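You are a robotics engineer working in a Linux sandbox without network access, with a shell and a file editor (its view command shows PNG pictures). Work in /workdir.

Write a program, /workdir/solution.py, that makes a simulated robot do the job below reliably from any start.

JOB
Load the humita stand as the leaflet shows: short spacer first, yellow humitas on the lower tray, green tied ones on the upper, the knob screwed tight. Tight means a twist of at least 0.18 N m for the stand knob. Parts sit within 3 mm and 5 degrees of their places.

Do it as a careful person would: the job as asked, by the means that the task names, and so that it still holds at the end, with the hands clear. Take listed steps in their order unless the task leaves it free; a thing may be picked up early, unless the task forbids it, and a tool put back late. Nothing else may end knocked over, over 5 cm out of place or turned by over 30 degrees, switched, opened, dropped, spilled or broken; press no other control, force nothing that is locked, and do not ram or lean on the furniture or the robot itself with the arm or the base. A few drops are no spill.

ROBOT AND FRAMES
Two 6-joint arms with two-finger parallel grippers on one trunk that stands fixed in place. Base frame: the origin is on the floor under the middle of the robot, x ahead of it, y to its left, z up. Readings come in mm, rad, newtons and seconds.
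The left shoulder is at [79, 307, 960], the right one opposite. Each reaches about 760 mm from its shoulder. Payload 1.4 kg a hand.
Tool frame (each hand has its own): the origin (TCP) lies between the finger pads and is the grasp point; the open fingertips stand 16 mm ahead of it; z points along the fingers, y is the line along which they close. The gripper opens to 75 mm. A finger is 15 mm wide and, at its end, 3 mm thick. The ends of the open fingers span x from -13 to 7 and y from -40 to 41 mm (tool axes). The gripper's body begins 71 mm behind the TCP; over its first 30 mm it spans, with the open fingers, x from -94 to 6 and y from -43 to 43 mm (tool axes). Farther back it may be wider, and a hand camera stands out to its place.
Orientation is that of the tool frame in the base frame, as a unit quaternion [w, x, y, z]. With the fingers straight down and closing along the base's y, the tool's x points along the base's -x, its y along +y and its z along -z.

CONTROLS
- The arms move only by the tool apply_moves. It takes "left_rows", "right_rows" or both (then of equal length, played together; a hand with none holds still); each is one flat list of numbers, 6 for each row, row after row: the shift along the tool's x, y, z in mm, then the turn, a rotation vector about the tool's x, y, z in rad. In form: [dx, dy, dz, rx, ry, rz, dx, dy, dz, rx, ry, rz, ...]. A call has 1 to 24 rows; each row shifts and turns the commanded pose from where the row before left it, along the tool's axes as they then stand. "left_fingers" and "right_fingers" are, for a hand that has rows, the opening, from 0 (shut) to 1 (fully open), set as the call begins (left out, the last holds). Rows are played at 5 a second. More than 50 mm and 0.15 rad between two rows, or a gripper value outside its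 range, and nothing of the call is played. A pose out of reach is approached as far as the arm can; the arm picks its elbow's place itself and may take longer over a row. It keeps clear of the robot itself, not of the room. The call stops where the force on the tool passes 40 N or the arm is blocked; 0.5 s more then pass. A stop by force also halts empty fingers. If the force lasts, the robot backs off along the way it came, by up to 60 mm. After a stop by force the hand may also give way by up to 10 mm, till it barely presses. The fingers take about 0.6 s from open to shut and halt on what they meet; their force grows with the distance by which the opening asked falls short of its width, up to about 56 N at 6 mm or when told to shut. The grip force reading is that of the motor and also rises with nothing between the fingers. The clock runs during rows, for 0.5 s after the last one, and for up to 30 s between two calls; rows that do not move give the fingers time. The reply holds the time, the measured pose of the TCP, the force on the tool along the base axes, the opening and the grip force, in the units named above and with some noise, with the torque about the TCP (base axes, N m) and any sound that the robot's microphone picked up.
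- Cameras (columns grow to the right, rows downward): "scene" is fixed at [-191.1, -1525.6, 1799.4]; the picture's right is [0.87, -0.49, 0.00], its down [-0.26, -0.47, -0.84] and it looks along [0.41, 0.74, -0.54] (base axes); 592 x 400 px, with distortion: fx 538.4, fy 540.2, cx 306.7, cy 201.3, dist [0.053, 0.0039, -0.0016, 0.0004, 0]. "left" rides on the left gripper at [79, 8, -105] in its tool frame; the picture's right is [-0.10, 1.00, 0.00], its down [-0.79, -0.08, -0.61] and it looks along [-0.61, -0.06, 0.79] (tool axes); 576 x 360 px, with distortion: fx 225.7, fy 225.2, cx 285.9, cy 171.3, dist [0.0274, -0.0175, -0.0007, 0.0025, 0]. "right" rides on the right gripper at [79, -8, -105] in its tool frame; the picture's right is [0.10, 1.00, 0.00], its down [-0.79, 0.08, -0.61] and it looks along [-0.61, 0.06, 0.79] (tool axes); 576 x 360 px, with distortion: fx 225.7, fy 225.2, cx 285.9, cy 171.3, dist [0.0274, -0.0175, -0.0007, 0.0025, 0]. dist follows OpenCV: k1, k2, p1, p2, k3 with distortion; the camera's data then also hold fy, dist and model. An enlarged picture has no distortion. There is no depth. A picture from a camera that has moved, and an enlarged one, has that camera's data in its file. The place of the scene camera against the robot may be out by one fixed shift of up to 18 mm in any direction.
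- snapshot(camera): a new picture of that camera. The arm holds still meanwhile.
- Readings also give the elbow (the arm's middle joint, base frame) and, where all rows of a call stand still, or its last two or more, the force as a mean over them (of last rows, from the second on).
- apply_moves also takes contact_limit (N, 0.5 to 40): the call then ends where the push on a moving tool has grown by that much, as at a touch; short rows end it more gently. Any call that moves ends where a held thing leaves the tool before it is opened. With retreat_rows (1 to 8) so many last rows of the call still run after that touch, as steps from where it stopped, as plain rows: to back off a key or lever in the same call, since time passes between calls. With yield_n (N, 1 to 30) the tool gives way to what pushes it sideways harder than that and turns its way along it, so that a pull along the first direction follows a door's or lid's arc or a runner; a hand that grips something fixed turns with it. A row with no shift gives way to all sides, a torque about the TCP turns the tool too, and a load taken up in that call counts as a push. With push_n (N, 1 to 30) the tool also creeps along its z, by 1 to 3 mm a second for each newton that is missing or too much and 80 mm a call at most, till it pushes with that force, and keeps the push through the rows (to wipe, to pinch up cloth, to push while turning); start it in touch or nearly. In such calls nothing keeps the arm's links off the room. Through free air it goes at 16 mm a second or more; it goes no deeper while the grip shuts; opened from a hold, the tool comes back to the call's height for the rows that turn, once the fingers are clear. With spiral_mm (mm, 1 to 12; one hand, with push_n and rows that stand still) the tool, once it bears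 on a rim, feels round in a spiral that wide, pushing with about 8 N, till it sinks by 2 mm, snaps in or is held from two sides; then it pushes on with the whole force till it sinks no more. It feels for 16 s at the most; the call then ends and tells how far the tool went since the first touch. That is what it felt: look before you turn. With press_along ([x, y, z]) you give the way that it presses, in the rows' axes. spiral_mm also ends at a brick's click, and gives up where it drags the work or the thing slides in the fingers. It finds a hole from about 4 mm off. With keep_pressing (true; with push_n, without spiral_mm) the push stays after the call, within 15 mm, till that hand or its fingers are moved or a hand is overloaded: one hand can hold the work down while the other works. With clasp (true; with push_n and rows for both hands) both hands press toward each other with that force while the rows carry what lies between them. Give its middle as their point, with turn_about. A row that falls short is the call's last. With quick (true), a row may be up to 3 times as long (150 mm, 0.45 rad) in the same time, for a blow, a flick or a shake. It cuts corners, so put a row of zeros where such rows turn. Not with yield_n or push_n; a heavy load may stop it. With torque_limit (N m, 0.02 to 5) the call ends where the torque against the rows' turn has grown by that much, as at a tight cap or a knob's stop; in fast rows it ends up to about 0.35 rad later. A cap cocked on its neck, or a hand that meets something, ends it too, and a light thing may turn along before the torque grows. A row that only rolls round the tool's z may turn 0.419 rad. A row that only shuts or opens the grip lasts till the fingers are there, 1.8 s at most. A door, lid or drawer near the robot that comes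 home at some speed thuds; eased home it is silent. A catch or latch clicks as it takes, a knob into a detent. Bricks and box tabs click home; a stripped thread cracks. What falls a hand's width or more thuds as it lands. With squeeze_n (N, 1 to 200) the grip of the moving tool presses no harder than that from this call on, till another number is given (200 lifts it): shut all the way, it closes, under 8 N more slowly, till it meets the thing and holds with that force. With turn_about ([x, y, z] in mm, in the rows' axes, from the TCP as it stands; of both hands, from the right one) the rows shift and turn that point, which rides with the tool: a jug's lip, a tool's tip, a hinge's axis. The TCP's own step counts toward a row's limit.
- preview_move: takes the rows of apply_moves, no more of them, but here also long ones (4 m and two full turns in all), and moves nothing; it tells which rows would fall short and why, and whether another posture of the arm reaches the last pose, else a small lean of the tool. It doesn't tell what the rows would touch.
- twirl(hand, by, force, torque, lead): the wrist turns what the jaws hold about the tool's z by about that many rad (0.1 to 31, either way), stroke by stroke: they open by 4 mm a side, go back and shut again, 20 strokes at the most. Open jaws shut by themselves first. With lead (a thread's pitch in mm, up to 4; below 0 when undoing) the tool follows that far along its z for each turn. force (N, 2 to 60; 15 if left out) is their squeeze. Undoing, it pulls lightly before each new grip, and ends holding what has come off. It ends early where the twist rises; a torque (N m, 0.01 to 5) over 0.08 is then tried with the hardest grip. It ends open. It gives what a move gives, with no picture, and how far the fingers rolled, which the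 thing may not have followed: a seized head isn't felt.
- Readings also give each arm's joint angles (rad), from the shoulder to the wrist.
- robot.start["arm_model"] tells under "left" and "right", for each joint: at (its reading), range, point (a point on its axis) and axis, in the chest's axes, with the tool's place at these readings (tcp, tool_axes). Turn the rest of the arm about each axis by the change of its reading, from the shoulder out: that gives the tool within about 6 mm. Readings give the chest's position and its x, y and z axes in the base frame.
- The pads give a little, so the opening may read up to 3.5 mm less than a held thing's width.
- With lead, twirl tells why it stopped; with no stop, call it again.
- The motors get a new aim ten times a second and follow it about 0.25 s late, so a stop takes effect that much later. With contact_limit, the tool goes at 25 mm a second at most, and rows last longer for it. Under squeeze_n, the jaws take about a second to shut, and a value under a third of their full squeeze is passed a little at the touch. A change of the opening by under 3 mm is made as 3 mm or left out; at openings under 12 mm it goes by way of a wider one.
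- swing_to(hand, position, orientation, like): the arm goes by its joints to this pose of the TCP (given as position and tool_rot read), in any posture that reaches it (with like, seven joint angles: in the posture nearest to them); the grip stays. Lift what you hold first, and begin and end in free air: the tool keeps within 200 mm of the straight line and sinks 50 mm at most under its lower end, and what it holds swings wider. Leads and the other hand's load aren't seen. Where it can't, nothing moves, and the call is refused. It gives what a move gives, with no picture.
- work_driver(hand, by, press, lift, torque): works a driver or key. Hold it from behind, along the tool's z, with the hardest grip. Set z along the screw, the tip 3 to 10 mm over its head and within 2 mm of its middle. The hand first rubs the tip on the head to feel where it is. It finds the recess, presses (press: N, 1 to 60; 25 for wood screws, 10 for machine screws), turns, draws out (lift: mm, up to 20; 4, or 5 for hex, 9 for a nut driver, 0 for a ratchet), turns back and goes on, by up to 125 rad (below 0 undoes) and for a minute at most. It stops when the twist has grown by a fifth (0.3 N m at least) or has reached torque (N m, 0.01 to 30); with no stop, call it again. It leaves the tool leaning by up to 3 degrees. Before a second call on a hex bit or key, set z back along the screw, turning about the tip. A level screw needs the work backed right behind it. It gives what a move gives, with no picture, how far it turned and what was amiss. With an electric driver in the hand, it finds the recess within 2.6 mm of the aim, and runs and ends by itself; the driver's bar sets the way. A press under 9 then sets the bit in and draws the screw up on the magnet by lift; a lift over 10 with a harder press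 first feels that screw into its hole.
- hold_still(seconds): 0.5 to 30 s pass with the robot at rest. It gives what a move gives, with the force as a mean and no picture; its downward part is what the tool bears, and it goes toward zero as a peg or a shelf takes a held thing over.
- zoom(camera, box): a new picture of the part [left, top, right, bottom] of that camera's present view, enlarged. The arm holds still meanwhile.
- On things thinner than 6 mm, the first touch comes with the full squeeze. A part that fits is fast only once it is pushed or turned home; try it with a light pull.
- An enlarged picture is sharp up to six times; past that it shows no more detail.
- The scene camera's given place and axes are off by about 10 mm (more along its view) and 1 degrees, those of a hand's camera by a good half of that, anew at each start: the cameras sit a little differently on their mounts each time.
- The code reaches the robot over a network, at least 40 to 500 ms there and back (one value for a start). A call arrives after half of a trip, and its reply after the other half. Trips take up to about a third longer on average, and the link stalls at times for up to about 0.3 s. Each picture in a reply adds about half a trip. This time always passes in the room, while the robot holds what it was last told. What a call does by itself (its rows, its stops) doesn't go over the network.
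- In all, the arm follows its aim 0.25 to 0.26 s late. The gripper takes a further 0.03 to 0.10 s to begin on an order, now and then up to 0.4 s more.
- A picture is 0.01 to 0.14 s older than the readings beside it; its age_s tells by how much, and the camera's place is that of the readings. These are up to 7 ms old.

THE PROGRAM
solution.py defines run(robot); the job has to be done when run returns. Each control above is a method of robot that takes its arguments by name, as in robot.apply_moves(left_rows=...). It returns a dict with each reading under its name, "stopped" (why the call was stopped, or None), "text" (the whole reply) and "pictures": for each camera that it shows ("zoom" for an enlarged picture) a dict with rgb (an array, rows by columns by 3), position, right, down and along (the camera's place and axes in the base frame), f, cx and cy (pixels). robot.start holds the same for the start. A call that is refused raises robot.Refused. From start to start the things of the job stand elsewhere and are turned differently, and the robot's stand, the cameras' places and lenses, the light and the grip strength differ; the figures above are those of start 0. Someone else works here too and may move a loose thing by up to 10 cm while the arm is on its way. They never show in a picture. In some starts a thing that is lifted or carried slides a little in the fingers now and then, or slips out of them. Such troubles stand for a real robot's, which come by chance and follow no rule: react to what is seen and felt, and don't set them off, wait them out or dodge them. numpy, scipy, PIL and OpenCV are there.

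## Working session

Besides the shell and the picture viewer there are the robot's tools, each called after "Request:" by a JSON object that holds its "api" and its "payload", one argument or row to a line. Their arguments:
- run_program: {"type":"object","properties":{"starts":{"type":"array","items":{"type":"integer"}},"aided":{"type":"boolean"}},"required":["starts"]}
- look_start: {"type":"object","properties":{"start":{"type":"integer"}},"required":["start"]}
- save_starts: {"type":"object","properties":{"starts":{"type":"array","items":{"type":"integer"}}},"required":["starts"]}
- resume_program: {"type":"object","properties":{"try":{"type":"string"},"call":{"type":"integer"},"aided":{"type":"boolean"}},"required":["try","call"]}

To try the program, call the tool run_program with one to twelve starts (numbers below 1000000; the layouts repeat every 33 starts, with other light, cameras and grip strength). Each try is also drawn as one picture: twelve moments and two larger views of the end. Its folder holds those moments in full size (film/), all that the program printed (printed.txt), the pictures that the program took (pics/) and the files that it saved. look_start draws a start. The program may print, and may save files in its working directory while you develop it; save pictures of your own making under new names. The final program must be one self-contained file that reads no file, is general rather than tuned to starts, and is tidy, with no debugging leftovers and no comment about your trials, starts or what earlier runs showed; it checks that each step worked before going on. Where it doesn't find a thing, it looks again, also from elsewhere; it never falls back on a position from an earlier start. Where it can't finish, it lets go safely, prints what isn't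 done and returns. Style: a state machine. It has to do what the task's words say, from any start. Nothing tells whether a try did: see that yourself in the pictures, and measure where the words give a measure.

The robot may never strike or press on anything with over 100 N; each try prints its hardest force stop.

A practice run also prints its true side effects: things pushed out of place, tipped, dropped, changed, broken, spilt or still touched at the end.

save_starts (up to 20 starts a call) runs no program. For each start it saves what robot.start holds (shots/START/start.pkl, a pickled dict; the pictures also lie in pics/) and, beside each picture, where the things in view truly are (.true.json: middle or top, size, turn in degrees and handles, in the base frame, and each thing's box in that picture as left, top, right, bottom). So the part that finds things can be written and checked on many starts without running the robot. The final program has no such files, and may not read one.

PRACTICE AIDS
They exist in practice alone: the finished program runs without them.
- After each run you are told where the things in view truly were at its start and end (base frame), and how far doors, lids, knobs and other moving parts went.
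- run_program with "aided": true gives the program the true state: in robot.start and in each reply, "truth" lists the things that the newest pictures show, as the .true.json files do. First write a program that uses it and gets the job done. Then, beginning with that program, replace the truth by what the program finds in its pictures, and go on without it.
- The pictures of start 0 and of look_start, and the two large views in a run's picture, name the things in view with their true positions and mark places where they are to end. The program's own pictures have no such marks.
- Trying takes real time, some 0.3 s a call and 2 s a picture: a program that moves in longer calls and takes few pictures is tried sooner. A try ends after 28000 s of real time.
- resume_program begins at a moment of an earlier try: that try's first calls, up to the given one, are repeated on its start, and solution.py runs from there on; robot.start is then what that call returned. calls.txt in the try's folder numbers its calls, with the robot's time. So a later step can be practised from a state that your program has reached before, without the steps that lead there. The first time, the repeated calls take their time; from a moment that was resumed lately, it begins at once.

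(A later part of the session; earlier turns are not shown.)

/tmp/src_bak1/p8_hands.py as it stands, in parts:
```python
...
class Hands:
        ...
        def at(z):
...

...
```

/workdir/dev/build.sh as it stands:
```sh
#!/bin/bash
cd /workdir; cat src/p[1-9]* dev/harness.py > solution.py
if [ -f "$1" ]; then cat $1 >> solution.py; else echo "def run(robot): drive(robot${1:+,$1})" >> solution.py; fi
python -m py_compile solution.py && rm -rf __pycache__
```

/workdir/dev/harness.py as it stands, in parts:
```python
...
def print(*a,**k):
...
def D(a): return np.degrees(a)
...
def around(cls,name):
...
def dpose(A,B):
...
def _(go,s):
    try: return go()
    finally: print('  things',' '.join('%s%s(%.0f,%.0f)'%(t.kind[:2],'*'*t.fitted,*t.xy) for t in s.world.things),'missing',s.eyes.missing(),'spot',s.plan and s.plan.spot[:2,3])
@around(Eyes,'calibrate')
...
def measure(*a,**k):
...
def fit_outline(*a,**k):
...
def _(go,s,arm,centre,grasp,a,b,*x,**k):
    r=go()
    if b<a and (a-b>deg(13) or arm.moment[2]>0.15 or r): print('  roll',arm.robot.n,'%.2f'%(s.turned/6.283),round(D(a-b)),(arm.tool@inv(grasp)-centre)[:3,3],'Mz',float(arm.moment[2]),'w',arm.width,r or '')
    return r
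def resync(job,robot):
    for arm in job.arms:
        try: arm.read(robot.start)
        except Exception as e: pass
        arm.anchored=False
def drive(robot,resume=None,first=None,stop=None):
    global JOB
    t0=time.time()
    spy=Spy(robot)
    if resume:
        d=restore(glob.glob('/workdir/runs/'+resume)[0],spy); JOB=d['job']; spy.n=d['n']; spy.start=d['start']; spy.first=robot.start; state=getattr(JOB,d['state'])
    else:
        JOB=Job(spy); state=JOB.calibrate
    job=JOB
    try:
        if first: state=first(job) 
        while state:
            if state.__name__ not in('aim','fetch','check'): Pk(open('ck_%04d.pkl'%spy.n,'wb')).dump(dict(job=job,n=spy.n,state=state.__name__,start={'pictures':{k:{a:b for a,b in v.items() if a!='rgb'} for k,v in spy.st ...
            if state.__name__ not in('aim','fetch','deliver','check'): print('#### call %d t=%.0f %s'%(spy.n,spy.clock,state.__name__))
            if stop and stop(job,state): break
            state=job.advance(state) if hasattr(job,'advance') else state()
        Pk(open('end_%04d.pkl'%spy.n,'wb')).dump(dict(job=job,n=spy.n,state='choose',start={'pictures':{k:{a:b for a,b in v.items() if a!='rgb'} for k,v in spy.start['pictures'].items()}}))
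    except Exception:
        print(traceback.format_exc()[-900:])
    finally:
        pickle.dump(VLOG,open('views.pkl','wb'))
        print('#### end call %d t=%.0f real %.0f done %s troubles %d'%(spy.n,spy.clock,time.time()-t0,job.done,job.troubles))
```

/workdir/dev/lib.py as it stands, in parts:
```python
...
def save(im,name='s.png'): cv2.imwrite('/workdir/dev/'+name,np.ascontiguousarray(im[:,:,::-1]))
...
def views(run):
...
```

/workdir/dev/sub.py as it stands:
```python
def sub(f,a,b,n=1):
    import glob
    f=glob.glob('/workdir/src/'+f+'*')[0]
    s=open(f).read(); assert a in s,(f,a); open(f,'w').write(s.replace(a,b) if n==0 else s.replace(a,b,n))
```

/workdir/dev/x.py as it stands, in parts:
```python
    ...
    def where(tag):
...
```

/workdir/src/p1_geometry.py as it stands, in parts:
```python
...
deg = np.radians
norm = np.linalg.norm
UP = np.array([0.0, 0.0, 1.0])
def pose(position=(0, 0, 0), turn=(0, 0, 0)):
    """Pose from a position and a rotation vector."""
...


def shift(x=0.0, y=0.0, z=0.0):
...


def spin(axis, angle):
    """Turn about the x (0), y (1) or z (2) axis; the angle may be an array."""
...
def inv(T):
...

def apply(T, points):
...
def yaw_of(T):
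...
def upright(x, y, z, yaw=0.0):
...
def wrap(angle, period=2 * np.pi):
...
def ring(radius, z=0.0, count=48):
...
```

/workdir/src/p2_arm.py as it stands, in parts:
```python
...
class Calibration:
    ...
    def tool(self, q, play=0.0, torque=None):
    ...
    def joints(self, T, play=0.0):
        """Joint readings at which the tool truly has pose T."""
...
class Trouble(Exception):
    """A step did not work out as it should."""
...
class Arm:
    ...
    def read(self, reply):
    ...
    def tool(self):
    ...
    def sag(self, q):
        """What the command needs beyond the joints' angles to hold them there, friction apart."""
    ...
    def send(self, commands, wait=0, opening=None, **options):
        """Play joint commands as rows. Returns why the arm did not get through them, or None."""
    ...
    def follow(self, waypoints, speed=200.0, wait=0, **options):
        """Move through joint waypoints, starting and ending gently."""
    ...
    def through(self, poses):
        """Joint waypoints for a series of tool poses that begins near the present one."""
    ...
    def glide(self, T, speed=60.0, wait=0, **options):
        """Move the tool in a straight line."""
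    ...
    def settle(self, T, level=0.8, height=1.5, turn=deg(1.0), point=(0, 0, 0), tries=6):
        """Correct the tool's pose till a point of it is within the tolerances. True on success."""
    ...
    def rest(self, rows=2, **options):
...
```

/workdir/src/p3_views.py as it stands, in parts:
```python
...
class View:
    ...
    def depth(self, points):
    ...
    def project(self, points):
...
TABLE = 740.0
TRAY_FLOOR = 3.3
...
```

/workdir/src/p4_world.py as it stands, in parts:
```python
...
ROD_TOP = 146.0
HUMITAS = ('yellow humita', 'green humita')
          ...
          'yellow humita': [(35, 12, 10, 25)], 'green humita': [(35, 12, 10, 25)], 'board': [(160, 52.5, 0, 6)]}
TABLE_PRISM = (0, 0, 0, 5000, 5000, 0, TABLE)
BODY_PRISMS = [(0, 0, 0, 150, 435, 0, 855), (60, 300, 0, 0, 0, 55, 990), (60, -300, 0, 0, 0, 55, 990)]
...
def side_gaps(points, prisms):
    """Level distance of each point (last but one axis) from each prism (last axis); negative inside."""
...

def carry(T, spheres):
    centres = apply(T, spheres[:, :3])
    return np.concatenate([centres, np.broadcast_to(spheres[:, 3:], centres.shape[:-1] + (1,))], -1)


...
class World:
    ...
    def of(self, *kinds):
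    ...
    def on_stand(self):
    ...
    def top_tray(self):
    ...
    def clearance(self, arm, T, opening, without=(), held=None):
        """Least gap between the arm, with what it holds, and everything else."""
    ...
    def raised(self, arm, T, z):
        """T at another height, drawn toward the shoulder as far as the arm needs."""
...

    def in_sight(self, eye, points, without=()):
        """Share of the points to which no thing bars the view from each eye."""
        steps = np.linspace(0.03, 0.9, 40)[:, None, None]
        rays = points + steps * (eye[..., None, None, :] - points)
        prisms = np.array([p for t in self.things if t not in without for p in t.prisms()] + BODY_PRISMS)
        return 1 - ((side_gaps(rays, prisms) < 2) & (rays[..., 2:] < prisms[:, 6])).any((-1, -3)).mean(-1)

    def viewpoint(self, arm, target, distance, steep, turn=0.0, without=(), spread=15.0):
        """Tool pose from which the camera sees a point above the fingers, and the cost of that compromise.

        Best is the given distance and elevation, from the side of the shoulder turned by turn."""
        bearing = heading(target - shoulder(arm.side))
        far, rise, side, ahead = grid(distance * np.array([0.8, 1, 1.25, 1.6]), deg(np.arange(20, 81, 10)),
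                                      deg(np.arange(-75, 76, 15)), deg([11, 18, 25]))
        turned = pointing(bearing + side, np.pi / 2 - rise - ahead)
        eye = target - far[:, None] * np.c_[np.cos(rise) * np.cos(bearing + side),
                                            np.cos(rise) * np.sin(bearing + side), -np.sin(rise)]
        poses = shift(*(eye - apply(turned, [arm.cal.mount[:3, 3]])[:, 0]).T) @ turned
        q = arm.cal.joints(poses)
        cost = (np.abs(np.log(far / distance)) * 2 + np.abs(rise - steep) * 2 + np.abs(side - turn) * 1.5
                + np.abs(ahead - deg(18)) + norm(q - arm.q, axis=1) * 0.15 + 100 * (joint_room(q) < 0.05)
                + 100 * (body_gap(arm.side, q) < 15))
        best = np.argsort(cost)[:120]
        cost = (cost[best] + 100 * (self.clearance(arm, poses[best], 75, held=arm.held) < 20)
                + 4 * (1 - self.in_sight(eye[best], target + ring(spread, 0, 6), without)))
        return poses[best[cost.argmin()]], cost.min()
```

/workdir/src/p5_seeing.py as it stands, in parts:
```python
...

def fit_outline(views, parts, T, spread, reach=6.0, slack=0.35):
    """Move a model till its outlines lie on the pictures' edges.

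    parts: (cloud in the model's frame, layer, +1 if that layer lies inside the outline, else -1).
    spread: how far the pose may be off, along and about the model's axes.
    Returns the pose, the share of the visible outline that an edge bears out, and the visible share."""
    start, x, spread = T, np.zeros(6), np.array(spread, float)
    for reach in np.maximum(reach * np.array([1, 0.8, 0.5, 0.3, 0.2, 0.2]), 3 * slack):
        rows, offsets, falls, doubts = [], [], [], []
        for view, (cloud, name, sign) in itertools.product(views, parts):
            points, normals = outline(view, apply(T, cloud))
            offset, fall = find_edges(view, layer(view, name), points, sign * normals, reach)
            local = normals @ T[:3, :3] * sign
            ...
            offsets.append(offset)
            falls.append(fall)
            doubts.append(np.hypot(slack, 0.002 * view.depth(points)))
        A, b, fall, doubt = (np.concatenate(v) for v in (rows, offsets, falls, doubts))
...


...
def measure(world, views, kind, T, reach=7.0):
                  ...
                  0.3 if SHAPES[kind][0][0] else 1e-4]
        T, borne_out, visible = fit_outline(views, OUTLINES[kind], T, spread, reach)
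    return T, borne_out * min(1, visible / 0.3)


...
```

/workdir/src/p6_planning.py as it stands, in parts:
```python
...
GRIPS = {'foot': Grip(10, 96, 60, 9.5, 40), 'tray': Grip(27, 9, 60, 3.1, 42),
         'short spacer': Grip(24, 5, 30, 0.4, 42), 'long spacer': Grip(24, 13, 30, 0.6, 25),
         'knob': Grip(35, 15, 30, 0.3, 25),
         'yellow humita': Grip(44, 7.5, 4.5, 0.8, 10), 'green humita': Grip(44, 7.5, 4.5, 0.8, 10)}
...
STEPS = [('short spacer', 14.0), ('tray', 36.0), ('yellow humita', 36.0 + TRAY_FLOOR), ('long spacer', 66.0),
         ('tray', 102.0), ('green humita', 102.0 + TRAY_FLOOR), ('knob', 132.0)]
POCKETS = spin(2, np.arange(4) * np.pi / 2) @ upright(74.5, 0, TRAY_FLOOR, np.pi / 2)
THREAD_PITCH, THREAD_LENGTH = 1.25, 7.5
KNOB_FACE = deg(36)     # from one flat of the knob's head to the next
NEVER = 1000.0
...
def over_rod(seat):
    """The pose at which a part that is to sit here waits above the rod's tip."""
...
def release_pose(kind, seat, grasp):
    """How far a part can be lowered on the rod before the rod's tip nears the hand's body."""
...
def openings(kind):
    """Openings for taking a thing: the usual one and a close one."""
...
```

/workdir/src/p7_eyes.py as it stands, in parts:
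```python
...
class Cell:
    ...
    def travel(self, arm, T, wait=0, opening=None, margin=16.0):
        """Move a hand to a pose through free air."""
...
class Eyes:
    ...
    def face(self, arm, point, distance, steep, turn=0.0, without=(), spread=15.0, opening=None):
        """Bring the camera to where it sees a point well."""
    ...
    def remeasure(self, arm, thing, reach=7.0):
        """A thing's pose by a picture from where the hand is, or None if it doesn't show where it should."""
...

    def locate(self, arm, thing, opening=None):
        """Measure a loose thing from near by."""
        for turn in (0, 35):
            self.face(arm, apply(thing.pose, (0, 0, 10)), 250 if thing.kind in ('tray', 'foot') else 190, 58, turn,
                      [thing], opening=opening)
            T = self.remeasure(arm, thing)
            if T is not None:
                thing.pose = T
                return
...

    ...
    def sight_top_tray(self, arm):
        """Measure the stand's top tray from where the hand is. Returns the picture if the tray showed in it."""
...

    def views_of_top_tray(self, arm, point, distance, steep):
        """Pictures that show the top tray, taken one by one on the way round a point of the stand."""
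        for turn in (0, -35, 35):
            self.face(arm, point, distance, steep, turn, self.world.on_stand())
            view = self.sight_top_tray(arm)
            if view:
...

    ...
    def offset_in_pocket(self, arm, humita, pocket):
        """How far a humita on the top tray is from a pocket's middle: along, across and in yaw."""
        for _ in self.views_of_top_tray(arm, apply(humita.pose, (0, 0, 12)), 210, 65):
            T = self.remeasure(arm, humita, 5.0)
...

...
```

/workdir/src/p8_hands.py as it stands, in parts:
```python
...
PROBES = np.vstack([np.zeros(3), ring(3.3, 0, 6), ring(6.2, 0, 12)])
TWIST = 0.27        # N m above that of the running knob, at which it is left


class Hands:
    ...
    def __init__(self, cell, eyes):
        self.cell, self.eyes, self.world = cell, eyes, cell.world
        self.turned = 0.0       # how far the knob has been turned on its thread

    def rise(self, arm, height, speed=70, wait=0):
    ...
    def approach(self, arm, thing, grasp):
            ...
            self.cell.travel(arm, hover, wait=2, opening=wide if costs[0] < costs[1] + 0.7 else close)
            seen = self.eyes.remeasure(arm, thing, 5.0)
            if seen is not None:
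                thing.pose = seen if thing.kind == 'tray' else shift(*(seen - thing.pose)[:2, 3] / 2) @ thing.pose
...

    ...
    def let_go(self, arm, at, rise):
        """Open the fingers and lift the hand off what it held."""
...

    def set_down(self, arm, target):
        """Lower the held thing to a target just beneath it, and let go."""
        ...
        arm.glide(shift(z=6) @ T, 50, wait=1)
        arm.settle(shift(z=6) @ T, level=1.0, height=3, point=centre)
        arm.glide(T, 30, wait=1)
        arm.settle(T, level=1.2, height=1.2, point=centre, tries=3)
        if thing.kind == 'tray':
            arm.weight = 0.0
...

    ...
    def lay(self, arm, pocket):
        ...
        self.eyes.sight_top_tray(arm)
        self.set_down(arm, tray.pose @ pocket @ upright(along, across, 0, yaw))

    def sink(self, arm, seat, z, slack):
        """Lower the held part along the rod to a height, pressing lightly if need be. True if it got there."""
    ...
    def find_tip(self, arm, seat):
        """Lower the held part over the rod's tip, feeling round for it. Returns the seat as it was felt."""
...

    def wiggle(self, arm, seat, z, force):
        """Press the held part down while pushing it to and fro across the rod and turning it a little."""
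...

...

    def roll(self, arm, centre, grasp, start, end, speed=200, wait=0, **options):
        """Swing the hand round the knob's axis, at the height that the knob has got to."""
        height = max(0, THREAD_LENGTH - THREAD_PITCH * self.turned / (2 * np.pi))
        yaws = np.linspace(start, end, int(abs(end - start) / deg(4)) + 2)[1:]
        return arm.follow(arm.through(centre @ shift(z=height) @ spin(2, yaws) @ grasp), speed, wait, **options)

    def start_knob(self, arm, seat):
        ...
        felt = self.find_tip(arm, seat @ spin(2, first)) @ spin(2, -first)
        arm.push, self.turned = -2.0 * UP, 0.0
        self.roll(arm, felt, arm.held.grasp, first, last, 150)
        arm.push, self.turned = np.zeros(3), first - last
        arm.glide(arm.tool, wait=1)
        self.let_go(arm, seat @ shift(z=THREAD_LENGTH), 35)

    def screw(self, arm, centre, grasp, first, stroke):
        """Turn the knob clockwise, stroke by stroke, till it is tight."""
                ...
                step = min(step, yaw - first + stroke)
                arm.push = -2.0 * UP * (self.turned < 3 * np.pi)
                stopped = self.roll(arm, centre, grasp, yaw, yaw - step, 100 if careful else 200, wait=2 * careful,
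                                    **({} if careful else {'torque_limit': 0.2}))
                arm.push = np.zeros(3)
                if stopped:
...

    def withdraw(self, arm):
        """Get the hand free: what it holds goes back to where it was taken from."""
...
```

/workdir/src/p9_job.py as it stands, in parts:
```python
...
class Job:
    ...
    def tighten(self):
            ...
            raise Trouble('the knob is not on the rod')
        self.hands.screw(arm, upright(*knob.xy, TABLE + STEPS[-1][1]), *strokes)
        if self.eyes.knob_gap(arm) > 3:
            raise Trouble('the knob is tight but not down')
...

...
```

View /workdir/dev/s.png

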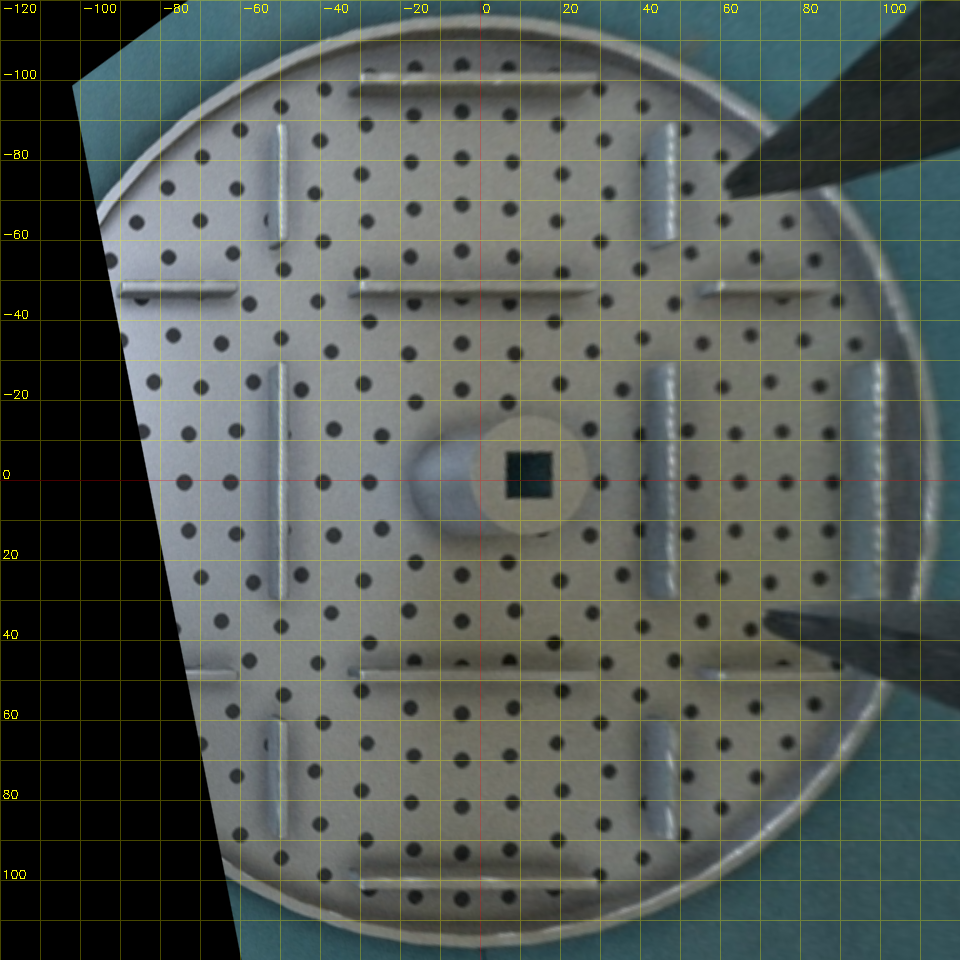

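```bash
cd /workdir && python - <<'E'
import sys; sys.path.insert(0,'/workdir/dev')
from sub import sub
sub('p6','''POCKETS = spin(2, np.arange(4) * np.pi / 2) @ upright(74.5, 0, TRAY_FLOOR, np.pi / 2)
''','')
sub('p4','''TABLE_PRISM = ''','''POCKETS = spin(2, np.arange(4) * np.pi / 2) @ upright(74.5, 0, TRAY_FLOOR, np.pi / 2)
FENCES = [(0, -26, 30, 1.25), (0, 26, 30, 1.25), (-48.5, 0, 1.25, 15), (48.5, 0, 1.25, 15)]     # middle, half sizes
TABLE_PRISM = ''')
sub('p4','''def carry(T, spheres):''','''def hidden(eye, points, prisms):
    """Whether the line of sight from an eye to each point passes through one of the prisms."""
    prisms, way = np.reshape(prisms, (-1, 7)), eye[..., None, :] - points
    rays = points[:, None] + np.geomspace(0.003, 0.9, 60)[:, None] * way[..., None, :]
    return ((side_gaps(rays, prisms) < 1) & (rays[..., 2:] < prisms[:, 6] + 1)).any((-1, -2))


def carry(T, spheres):''')
sub('p4','''    def in_sight(self, eye, points, without=()):
        """Share of the points to which no thing bars the view from each eye."""
        steps = np.linspace(0.03, 0.9, 40)[:, None, None]
        rays = points + steps * (eye[..., None, None, :] - points)
        prisms = np.array([p for t in self.things if t not in without for p in t.prisms()] + BODY_PRISMS)
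        return 1 - ((side_gaps(rays, prisms) < 2) & (rays[..., 2:] < prisms[:, 6])).any((-1, -3)).mean(-1)
''','''    def barriers(self, T):
        """Prisms of the fences, the hub and the rod, if they may hide a part of a thing at this pose."""
        tray = self.top_tray()
        if not tray or T[2, 3] < tray.pose[2, 3] - 10:
            return []
        fences = [(*apply(P, (x, y, 0))[:2], yaw_of(P), a, b, 0, apply(P, (x, y, 8))[2])
                  for P in tray.pose @ POCKETS for x, y, a, b in FENCES]
        return fences + [t.prisms()[-1] for t in [tray] + self.of('foot') if norm(t.xy - T[:2, 3]) > 20]
''')
sub('p4','''        cost = (cost[best] + 100 * (self.clearance(arm, poses[best], 75, held=arm.held) < 20)
                + 4 * (1 - self.in_sight(eye[best], target + ring(spread, 0, 6), without)))
''','''        points = target + ring(spread, 0, 8)
        seen = apply(inv(poses[best] @ arm.cal.mount), points)
        prisms = [p for t in self.things if t not in without for p in t.prisms()] + BODY_PRISMS
        lost = hidden(eye[best], points, prisms) | (seen[..., 1] < -0.7 * seen[..., 2])
        cost = cost[best] + 100 * (self.clearance(arm, poses[best], 75, held=arm.held) < 20) + 4 * lost.mean(1)
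''')
sub('p5','''def fit_outline(views, parts, T, spread, reach=6.0, slack=0.35):''','''def fit_outline(views, parts, T, spread, reach=6.0, barriers=(), slack=0.35):''')
sub('p5','''    spread: how far the pose may be off, along and about the model's axes.
''','''    spread: how far the pose may be off, along and about the model's axes.
    barriers: prisms that may stand before the model.
''')
sub('p5','''            falls.append(fall)
''','''            falls.append(np.where(hidden(view.eye, points, barriers), np.nan, fall))
''')
sub('p5','''OUTLINES[kind], T, spread, reach)
    return T, borne_out * min''','''OUTLINES[kind], T, spread, reach, world.barriers(T))
    return T, borne_out * min''')
sub('p7','''    def views_of_top_tray(self, arm, point, distance, steep):''','''    def views_of_top_tray(self, arm, point, distance, steep, spread=15.0):''')
sub('p7','''            self.face(arm, point, distance, steep, turn, self.world.on_stand())
''','''            self.face(arm, point, distance, steep, turn, self.world.of(*HUMITAS, 'knob', 'tray'), spread)
''')
sub('p7','''apply(humita.pose, (0, 0, 12)), 210, 65):''','''apply(humita.pose, (0, 0, 12)), 220, 62, 52):''')
sub('p7','''    def locate(self, arm, thing, opening=None):
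        """Measure a loose thing from near by."""
        for turn in (0, 35):
            self.face(arm, apply(thing.pose, (0, 0, 10)), 250 if thing.kind in ('tray', 'foot') else 190, 58, turn,
                      [thing], opening=opening)
''','''    def locate(self, arm, thing, opening=None):
        """Measure a loose thing from near by."""
        for turn in (0, 35):
            self.face(arm, apply(thing.pose, (0, 0, 12)), 250 if thing.kind in ('tray', 'foot') else 200, 58, turn,
                      [thing], 48 if thing.kind in HUMITAS else 20, opening)
            if not thing.on_table:
                self.sight_top_tray(arm)
''')
sub('p8','''            seen = self.eyes.remeasure(arm, thing, 5.0)
''','''            if not thing.on_table and self.eyes.sight_top_tray(arm):
                break
            seen = self.eyes.remeasure(arm, thing, 5.0)
''')
sub('p8','''        arm.settle(T, level=1.2, height=1.2, point=centre, tries=3)
''','''        arm.settle(T, *(1.1, 2.0) if fine else (3.0, 1.5), point=centre)
''')
sub('p8','''        arm.settle(shift(z=6) @ T, level=1.0, height=3, point=centre)
''','''        if fine:
            arm.settle(shift(z=6) @ T, level=2.0, height=3, point=centre, tries=3)
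''')
sub('p8','''    def set_down(self, arm, target):''','''    def set_down(self, arm, target, fine=False):''')
sub('p8','''upright(along, across, 0, yaw))''','''upright(along, across, 0, yaw), fine=True)''')
s=open('src/p8_hands.py').read()
a=s.index('    def wiggle('); b=s.index('    def roll(')
s=s[:a]+'''    def rub(self, arm, seat, azimuth):
        """Push the held part slowly to and fro across the rod, bearing on it lightly and turning it a little."""
        height, commands = (arm.tool @ inv(arm.held.grasp))[2, 3] - 6, []
        for a, yaw in zip(azimuth + deg([0, 180, 60, 240, 120, 300]), deg([3, -3, 6, -6, 9, 0])):
            q = arm.cal.joints(shift(z=height - seat[2, 3]) @ seat @ spin(2, yaw) @ arm.held.grasp)
            for force in (0.8, 1.8, 2.8, 2.8):
                arm.push = np.array([force * np.cos(a), force * np.sin(a), -0.4])
                commands.append(q + arm.sag(q))
        arm.push = np.zeros(3)
        arm.send(commands + [q + arm.sag(q)], 1)

    def pass_shoulder(self, arm, seat):
        """Get the held part from the round stud onto the square rod. Returns the seat as it was felt."""
        for k, probe in enumerate(shift(*SHOULDER_PROBES.T) @ seat):
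            if k:
                arm.glide(shift(z=TABLE + 137 - seat[2, 3]) @ probe @ arm.held.grasp, 25, wait=1)
            if self.sink(arm, probe, TABLE + 118, 5.0):
                return probe
            self.rub(arm, probe, deg(30) * k)
            if self.sink(arm, probe, TABLE + 118, 5.0):
                return probe
        return None

    def thread(self, arm, seat):
        """Lower the held spacer or tray down the rod."""
        thing = arm.held
        felt = self.pass_shoulder(arm, self.find_tip(arm, seat))
        end = release_pose(thing.kind, shift(z=1.5) @ seat, thing.grasp)[2, 3]
        for z in [z for z in TABLE + np.array([95, 70]) if z > end + 6] + [end] if felt is not None else ():
            felt = shift(*(arm.tool @ inv(thing.grasp) - felt)[:2, 3] / 2) @ felt
            if not self.sink(arm, felt, z, 5.0):
                self.rub(arm, felt, 0.0)
                if not self.sink(arm, felt, z, 7.0):
                    felt = None
                    break
        if felt is None:
            arm.glide(over_rod(seat) @ thing.grasp, 25)
            raise Trouble('the %s sticks on the rod' % thing.kind)
        self.let_go(arm, seat, TABLE + ROD_TOP + 25 - arm.tool[2, 3])

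'''+s[b:]
a=s.index('    def screw('); b=s.index('    def withdraw(')
s=s[:a]+'''    def screw(self, arm, centre, grasp, first, stroke, gap):
        """Turn the knob clockwise, stroke by stroke, till it is tight; gap is how high it stands now."""
        wide, screwing = openings('knob')[0], Screwing(gap)
        start = centre @ shift(z=gap) @ spin(2, first) @ grasp
        self.cell.travel(arm, self.world.raised(arm, start, start[2, 3] + 30), wait=1, opening=wide)
        arm.glide(start, 50, wait=2)
        while screwing.hopeful():
            arm.rest(2, opening=0, squeeze_n=32)
            if abs(arm.width - GRIPS['knob'].width) > 4:
                raise Trouble('the knob is not between the fingers')
            yaw = first
            while yaw > first - stroke + 0.01 and not screwing.tight:
                step, quick = min(screwing.step(), yaw - first + stroke), screwing.step() > deg(20)
                arm.push = -2.0 * UP * (screwing.turned < 2 * np.pi)
                stopped = self.roll(arm, centre @ shift(z=screwing.height()), grasp, yaw, yaw - step,
                                    *(220, 0) if quick else (120, 2), **({'torque_limit': 0.25} if quick else {}))
                arm.push = np.zeros(3)
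                step = wrap(yaw - yaw_of(arm.tool @ inv(grasp))) if stopped else step
                screwing.note(step, arm.moment[2], stopped)
                yaw -= step
            here = centre @ shift(z=screwing.height())
            if screwing.seated:
                self.roll(arm, here, grasp, yaw, yaw + deg(2.5), 100)
            arm.rest(2, opening=wide)
            if screwing.tight:
                break
            self.roll(arm, here, grasp, yaw, first, 250, 1)
        self.rise(arm, 35)
        if not screwing.tight:
            raise Trouble('the knob does not get tight')

'''+s[b:]
s=s.replace('''        """Swing the hand round the knob's axis, at the height that the knob has got to."""
        height = max(0, THREAD_LENGTH - THREAD_PITCH * self.turned / (2 * np.pi))
        yaws = np.linspace(start, end, int(abs(end - start) / deg(4)) + 2)[1:]
        return arm.follow(arm.through(centre @ shift(z=height) @ spin(2, yaws) @ grasp), speed, wait, **options)
''','''        """Swing the hand round the knob's axis. Returns why it was stopped, or None."""
        yaws = np.linspace(start, end, int(abs(end - start) / deg(4)) + 2)[1:]
        return arm.follow(arm.through(centre @ spin(2, yaws) @ grasp), speed, wait, **options)
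''')
s=s.replace('''        arm.push, self.turned = -2.0 * UP, 0.0
        self.roll(arm, felt, arm.held.grasp, first, last, 150)
        arm.push, self.turned = np.zeros(3), first - last
''','''        arm.push = -2.0 * UP
        self.roll(arm, felt @ shift(z=THREAD_LENGTH), arm.held.grasp, first, last, 150)
        arm.push = np.zeros(3)
''')
s=s.replace('''        self.turned = 0.0       # how far the knob has been turned on its thread
''','')
s=s.replace('''TWIST = 0.27        # N m above that of the running knob, at which it is left

''','''SHOULDER_PROBES = np.vstack([np.zeros(3), ring(2.3, 0, 6)[[0, 2, 4, 1, 3, 5]]])


class Screwing:
    """Keeps track of the knob on its thread: long strokes while it runs free, small steps at the end."""

    TWIST = 0.27        # N m above that of the running knob, at which it is left

    def __init__(self, gap):
        self.way = gap / THREAD_PITCH * 2 * np.pi       # the turn that should bring it down
        self.turned, self.free, self.wary = 0.0, [0.1], False
        self.seated = None      # how far it had turned when it met the hub
        self.tight = False

    def height(self):
        return max(0.0, self.way - self.turned) * THREAD_PITCH / (2 * np.pi)

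    def hopeful(self):
        return self.turned < self.way + 4 * np.pi

    def step(self):
        """How far the knob may go before the twist is read again."""
        if self.seated:
            return deg(4)
        return deg(12) if self.wary else max(deg(12), self.way - deg(130) - self.turned)

    def note(self, step, torque, stopped):
        """Take in a step and the torque at its end."""
        self.turned += step
        twist = torque - np.median(self.free)
        self.wary = bool(stopped)
        if self.seated:
            self.tight = twist > self.TWIST * (0.7 if self.turned > self.seated + deg(70) else 1)
            self.seated = self.seated if twist > 0.04 else None
        elif twist > 0.08:
            self.seated = self.turned
        elif not stopped:
            self.free.append(torque)

''')
open('src/p8_hands.py','w').write(s)
sub('p9','''        self.hands.screw(arm, upright(*knob.xy, TABLE + STEPS[-1][1]), *strokes)
''','''        gap = knob.pose[2, 3] - tray.pose[2, 3] - tray.height
        self.hands.screw(arm, upright(*knob.xy, knob.pose[2, 3] - gap), *strokes, gap)
''')
s=open('/workdir/dev/harness.py').read()
s=s.replace("'*'*t.fitted","'*'*int(t.fitted)")
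s=s.replace("'%.2f'%(s.turned/6.283),","")
s=s.replace("            if stop and stop(job,state): break\n","            if stop and stop(job,state) or time.time()-t0>LIMIT: break\n")
s=s.replace("VLOG=[]\n","VLOG=[]\nLIMIT=4400\n")
s=s.replace("def resync(job,robot):",'''@around(Screwing,'note')
def _(go,s,*a):
    go()
    if s.seated: print('  seated %.2f of %.2f now +%.0f free %.2f'%(s.seated/6.283,s.way/6.283,D(s.turned-s.seated),np.median(s.free)),float(a[1]),s.tight)
@around(Hands,'rub')
def _(go,s,arm,seat,a):
    go(); print('  rubbed',((arm.tool@inv(arm.held.grasp))[:3,3]-(*seat[:2,3],TABLE)))
@around(Hands,'let_go')
def _(go,s,arm,at,rise):
    now=arm.tool@inv(arm.held.grasp); t=s.world.top_tray()
    if arm.held.kind in HUMITAS and at[2,3]>TABLE+20: print('  release',dpose(t.pose@JOB.pocket,now))
    go()
def resync(job,robot):''')
open('/workdir/dev/harness.py','w').write(s)
E
cat > dev/a28.py <<'E'
exec(open('/workdir/dev/lib.py').read())
def tru(v,kind,pocket_xy,z):
    tr=[t for t in v.truth if t['name']=='steamer tray' and abs(t['centre'][2]-15-z)<6]
    hs=[t for t in v.truth if 'humita' in t['name'] and 'board' not in t['name'] and abs(t['centre'][2]-15-z)<12]
    if not tr or not hs: return None
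    F=upright(*tr[0]['centre'][:2],0,deg(tr[0]['yaw'])); best=None
    for h in hs:
        H=upright(*h['centre'][:2],0,deg(h['yaw']))
        if best is None or norm(H[:2,3]-F[:2,3]-pocket_xy)<best[0]: best=(norm(H[:2,3]-F[:2,3]-pocket_xy),H)
    H=best[1]; P=F@POCKETS; P=P[norm(P[:,:2,3]-H[:2,3],axis=1).argmin()]; X=inv(P)@H
    return np.r_[X[:2,3],np.degrees(wrap(yaw_of(X),np.pi))]
out=[]
for r in sys.argv[1:]:
  for run in sorted(glob.glob('/workdir/runs/'+r+'*')):
    for v in views(run.split('/')[-1]):
        if v.who[:1]==['remeasure'] and 'offset_in_pocket' in v.who+['offset_in_pocket']*0 or (v.who[0]=='remeasure' and v.world.top_tray() and v.truth):
            W=v.world; tray=W.top_tray(); hs=[t for t in W.of(*HUMITAS) if t.pose[2,3]>tray.pose[2,3]-8]
            if not hs: continue
            h=min(hs,key=lambda t:norm(v.project(apply(t.pose,(0,0,12)))-v.size/2))
            if norm(v.project(apply(h.pose,(0,0,12)))-v.size/2)>90 or v.depth(h.pose[:3,3])<170: continue
            P=tray.pose@POCKETS; P=P[norm(P[:,:2,3]-h.xy,axis=1).argmin()]
            t=tru(v,h.kind,P[:2,3]-tray.xy,tray.pose[2,3])
            if t is None: continue
            res=[]
            for bar in (0,1):
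                if not bar: W.barriers=lambda T:[]
                else: del W.barriers
                T,bo=measure(W,[v],h.kind,h.pose,5); X=inv(P)@T; res.append(np.r_[X[:2,3],np.degrees(wrap(yaw_of(X),np.pi))]-t)
            e=apply(inv(P),v.eye); out.append(np.r_[res[0],res[1],e,bo,h.kind[0]=='g'])
            if len(sys.argv)<4: print(run[-7:],v.n,h.kind[0],'true',t,'err',res[0],res[1],'eye',e.round(),'%.2f'%bo)
out=np.array(out); print(len(out),'mean',out[:,:6].mean(0),'rms',np.sqrt((out[:,:6]**2).mean(0))); np.save('/tmp/pocket.npy',out)
E
python dev/a28.py 026; dev/build.sh
```

```text
_start1 279 y true [ 2.03 -0.98  0.  ] err [0.12 0.28 0.12] [0.12 0.28 0.12] eye [-82. 112. 168.] 1.00
_start1 281 y true [ 2.03 -0.98  0.  ] err [-0.11  1.29 -0.19] [-0.11  1.29 -0.19] eye [-73. 101. 148.] 1.00
_start1 306 y true [-1.12 -0.68  1.  ] err [ 0.9   0.37 -1.22] [-0.13  0.75 -0.08] eye [-85. 113. 172.] 0.98
_start1 326 y true [ 1.06 -1.2   0.  ] err [-1.44  0.63 -0.49] [-0.51  0.35 -0.18] eye [131. -47. 170.] 1.00
_start1 354 y true [-0.59  1.5   1.  ] err [ 0.15 -0.41 -0.44] [-0.46 -0.9  -0.88] eye [-89. -61. 194.] 1.00
_start1 375 y true [-0.37  0.52  0.  ] err [ 0.06 -1.5  -0.09] [ 0.06 -1.5  -0.09] eye [-56. -90. 193.] 1.00
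_start1 459 g true [-1.1  2.7  0. ] err [ 1.63 -0.87 -0.73] [-0.05 -0.24  1.14] eye [-97. 138. 144.] 0.97
_start1 488 g true [-1.66  0.54  0.  ] err [ 2.25  0.1  -1.61] [ 0.1  -0.76  0.3 ] eye [101. 105. 169.] 0.98
_start1 516 g true [1.48 0.18 0.  ] err [ 0.64  0.19 -0.05] [ 0.64  0.19 -0.05] eye [-90. -62. 199.] 1.00
_start1 518 g true [1.48 0.18 0.  ] err [ 0.61 -0.14 -0.47] [ 0.61 -0.14 -0.47] eye [-79. -53. 175.] 1.00
_start1 520 g true [1.48 0.18 0.  ] err [ 0.48 -0.68 -1.25] [ 0.48 -0.68 -1.25] eye [-103.   -5.  147.] 0.98
_start1 540 g true [-1.24 -1.42  0.  ] err [-0.03  0.4  -0.01] [-0.29  0.3  -0.06] eye [-91. -61. 196.] 1.00
_start1 562 g true [-1.45 -0.44  0.  ] err [0.24 0.02 0.31] [0.24 0.02 0.31] eye [ 77. -73. 192.] 0.97
_start1 789 g true [-0.59  1.5   0.  ] err [0.96 0.64 0.11] [ 1.13  0.54 -0.23] eye [-79. 115. 173.] 1.00
_start1 792 g true [-1.12 -0.68  0.  ] err [ 0.    0.11 -0.05] [-0.24  0.02 -0.  ] eye [-90. -60. 192.] 1.00
_start1 795 g true [-0.14 -0.45  1.  ] err [-1.19  0.16 -0.69] [-1.19  0.16 -0.69] eye [ 78. -72. 193.] 0.97
_start1 798 g true [-1.57  1.27  0.  ] err [ 0.41 -0.42  0.47] [ 1.04 -0.28  0.14] eye [ 95. 100. 174.] 0.98
start22 223 y true [-0.49  0.96  0.  ] err [0.99 1.77 3.01] [0.59 0.24 0.28] eye [-85. 109. 170.] 0.96
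start22 225 y true [-0.49  0.96  0.  ] err [1.94 0.35 3.3 ] [ 2.69 -2.06 -0.85] eye [-77. 100. 152.] 0.97
_start3 269 y true [-0.59  1.51  0.  ] err [ 0.85 -0.36  0.1 ] [0.24 0.08 0.77] eye [-97. 147. 211.] 1.00
_start3 292 y true [-0.59  1.51  0.  ] err [-0.08  0.31 -0.56] [ 0.11  0.17 -0.49] eye [129. -41. 172.] 1.00
_start3 321 y true [-1.58  1.35  0.  ] err [ 1.45 -0.    0.44] [1.31 0.04 0.49] eye [-141.   92.  223.] 1.00
_start3 349 y true [-0.28 -0.47  2.  ] err [ 0.17 -0.56  0.1 ] [ 0.17 -0.56  0.1 ] eye [-52. -84. 210.] 1.00
23 mean [ 0.48  0.07  0.    0.29 -0.12 -0.08] rms [0.97 0.68 1.11 0.81 0.71 0.53]
```

```bash
cd /workdir && ls && ls src dev && wc -l src/* && cat dev/build.sh && ls runs | tail -8
```

```text
dev
pics
runs
shots
solution.py
src
start0
dev:
a10.py
a11.py
a12.py
a13.py
a14.py
a15.py
a16.py
a17.py
a18.py
a19.py
a2.py
a20.py
a21.py
a22.py
a23.py
a24.py
a25.py
a26.py
a27.py
a28.py
a3.py
a4.py
a5.py
a6.py
a7.py
a8.py
a9.py
base.py
build.sh
cal.pkl
e1.py
e2.py
e3.py
e4.py
e5.py
e6.py
e6base.py
e7.py
e8.py
e9.py
geo.py
harness.py
lib.py
m0.png
m1.png
mont.py
pl.sh
pl1.txt
pl2.txt
plan.py
pr.py
s.png
sheet.py
sub.py
top.py
tp.py
tr.py
tt.py
v.py
x.py

src:
p1_geometry.py
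p2_arm.py
p3_views.py
p4_world.py
p5_seeing.py
p6_planning.py
p7_eyes.py
p8_hands.py
p9_job.py
   153 src/p1_geometry.py
   259 src/p2_arm.py
   204 src/p3_views.py
   244 src/p4_world.py
   315 src/p5_seeing.py
   397 src/p6_planning.py
   303 src/p7_eyes.py
   283 src/p8_hands.py
   182 src/p9_job.py
  2340 total
#!/bin/bash
cd /workdir; cat src/p[1-9]* dev/harness.py > solution.py
if [ -f "$1" ]; then cat $1 >> solution.py; else echo "def run(robot): drive(robot${1:+,$1})" >> solution.py; fi
python -m py_compile solution.py && rm -rf __pycache__
022_start22
023_start22
024_start22
025_start22
026_start1
026_start12
026_start22
026_start3
```

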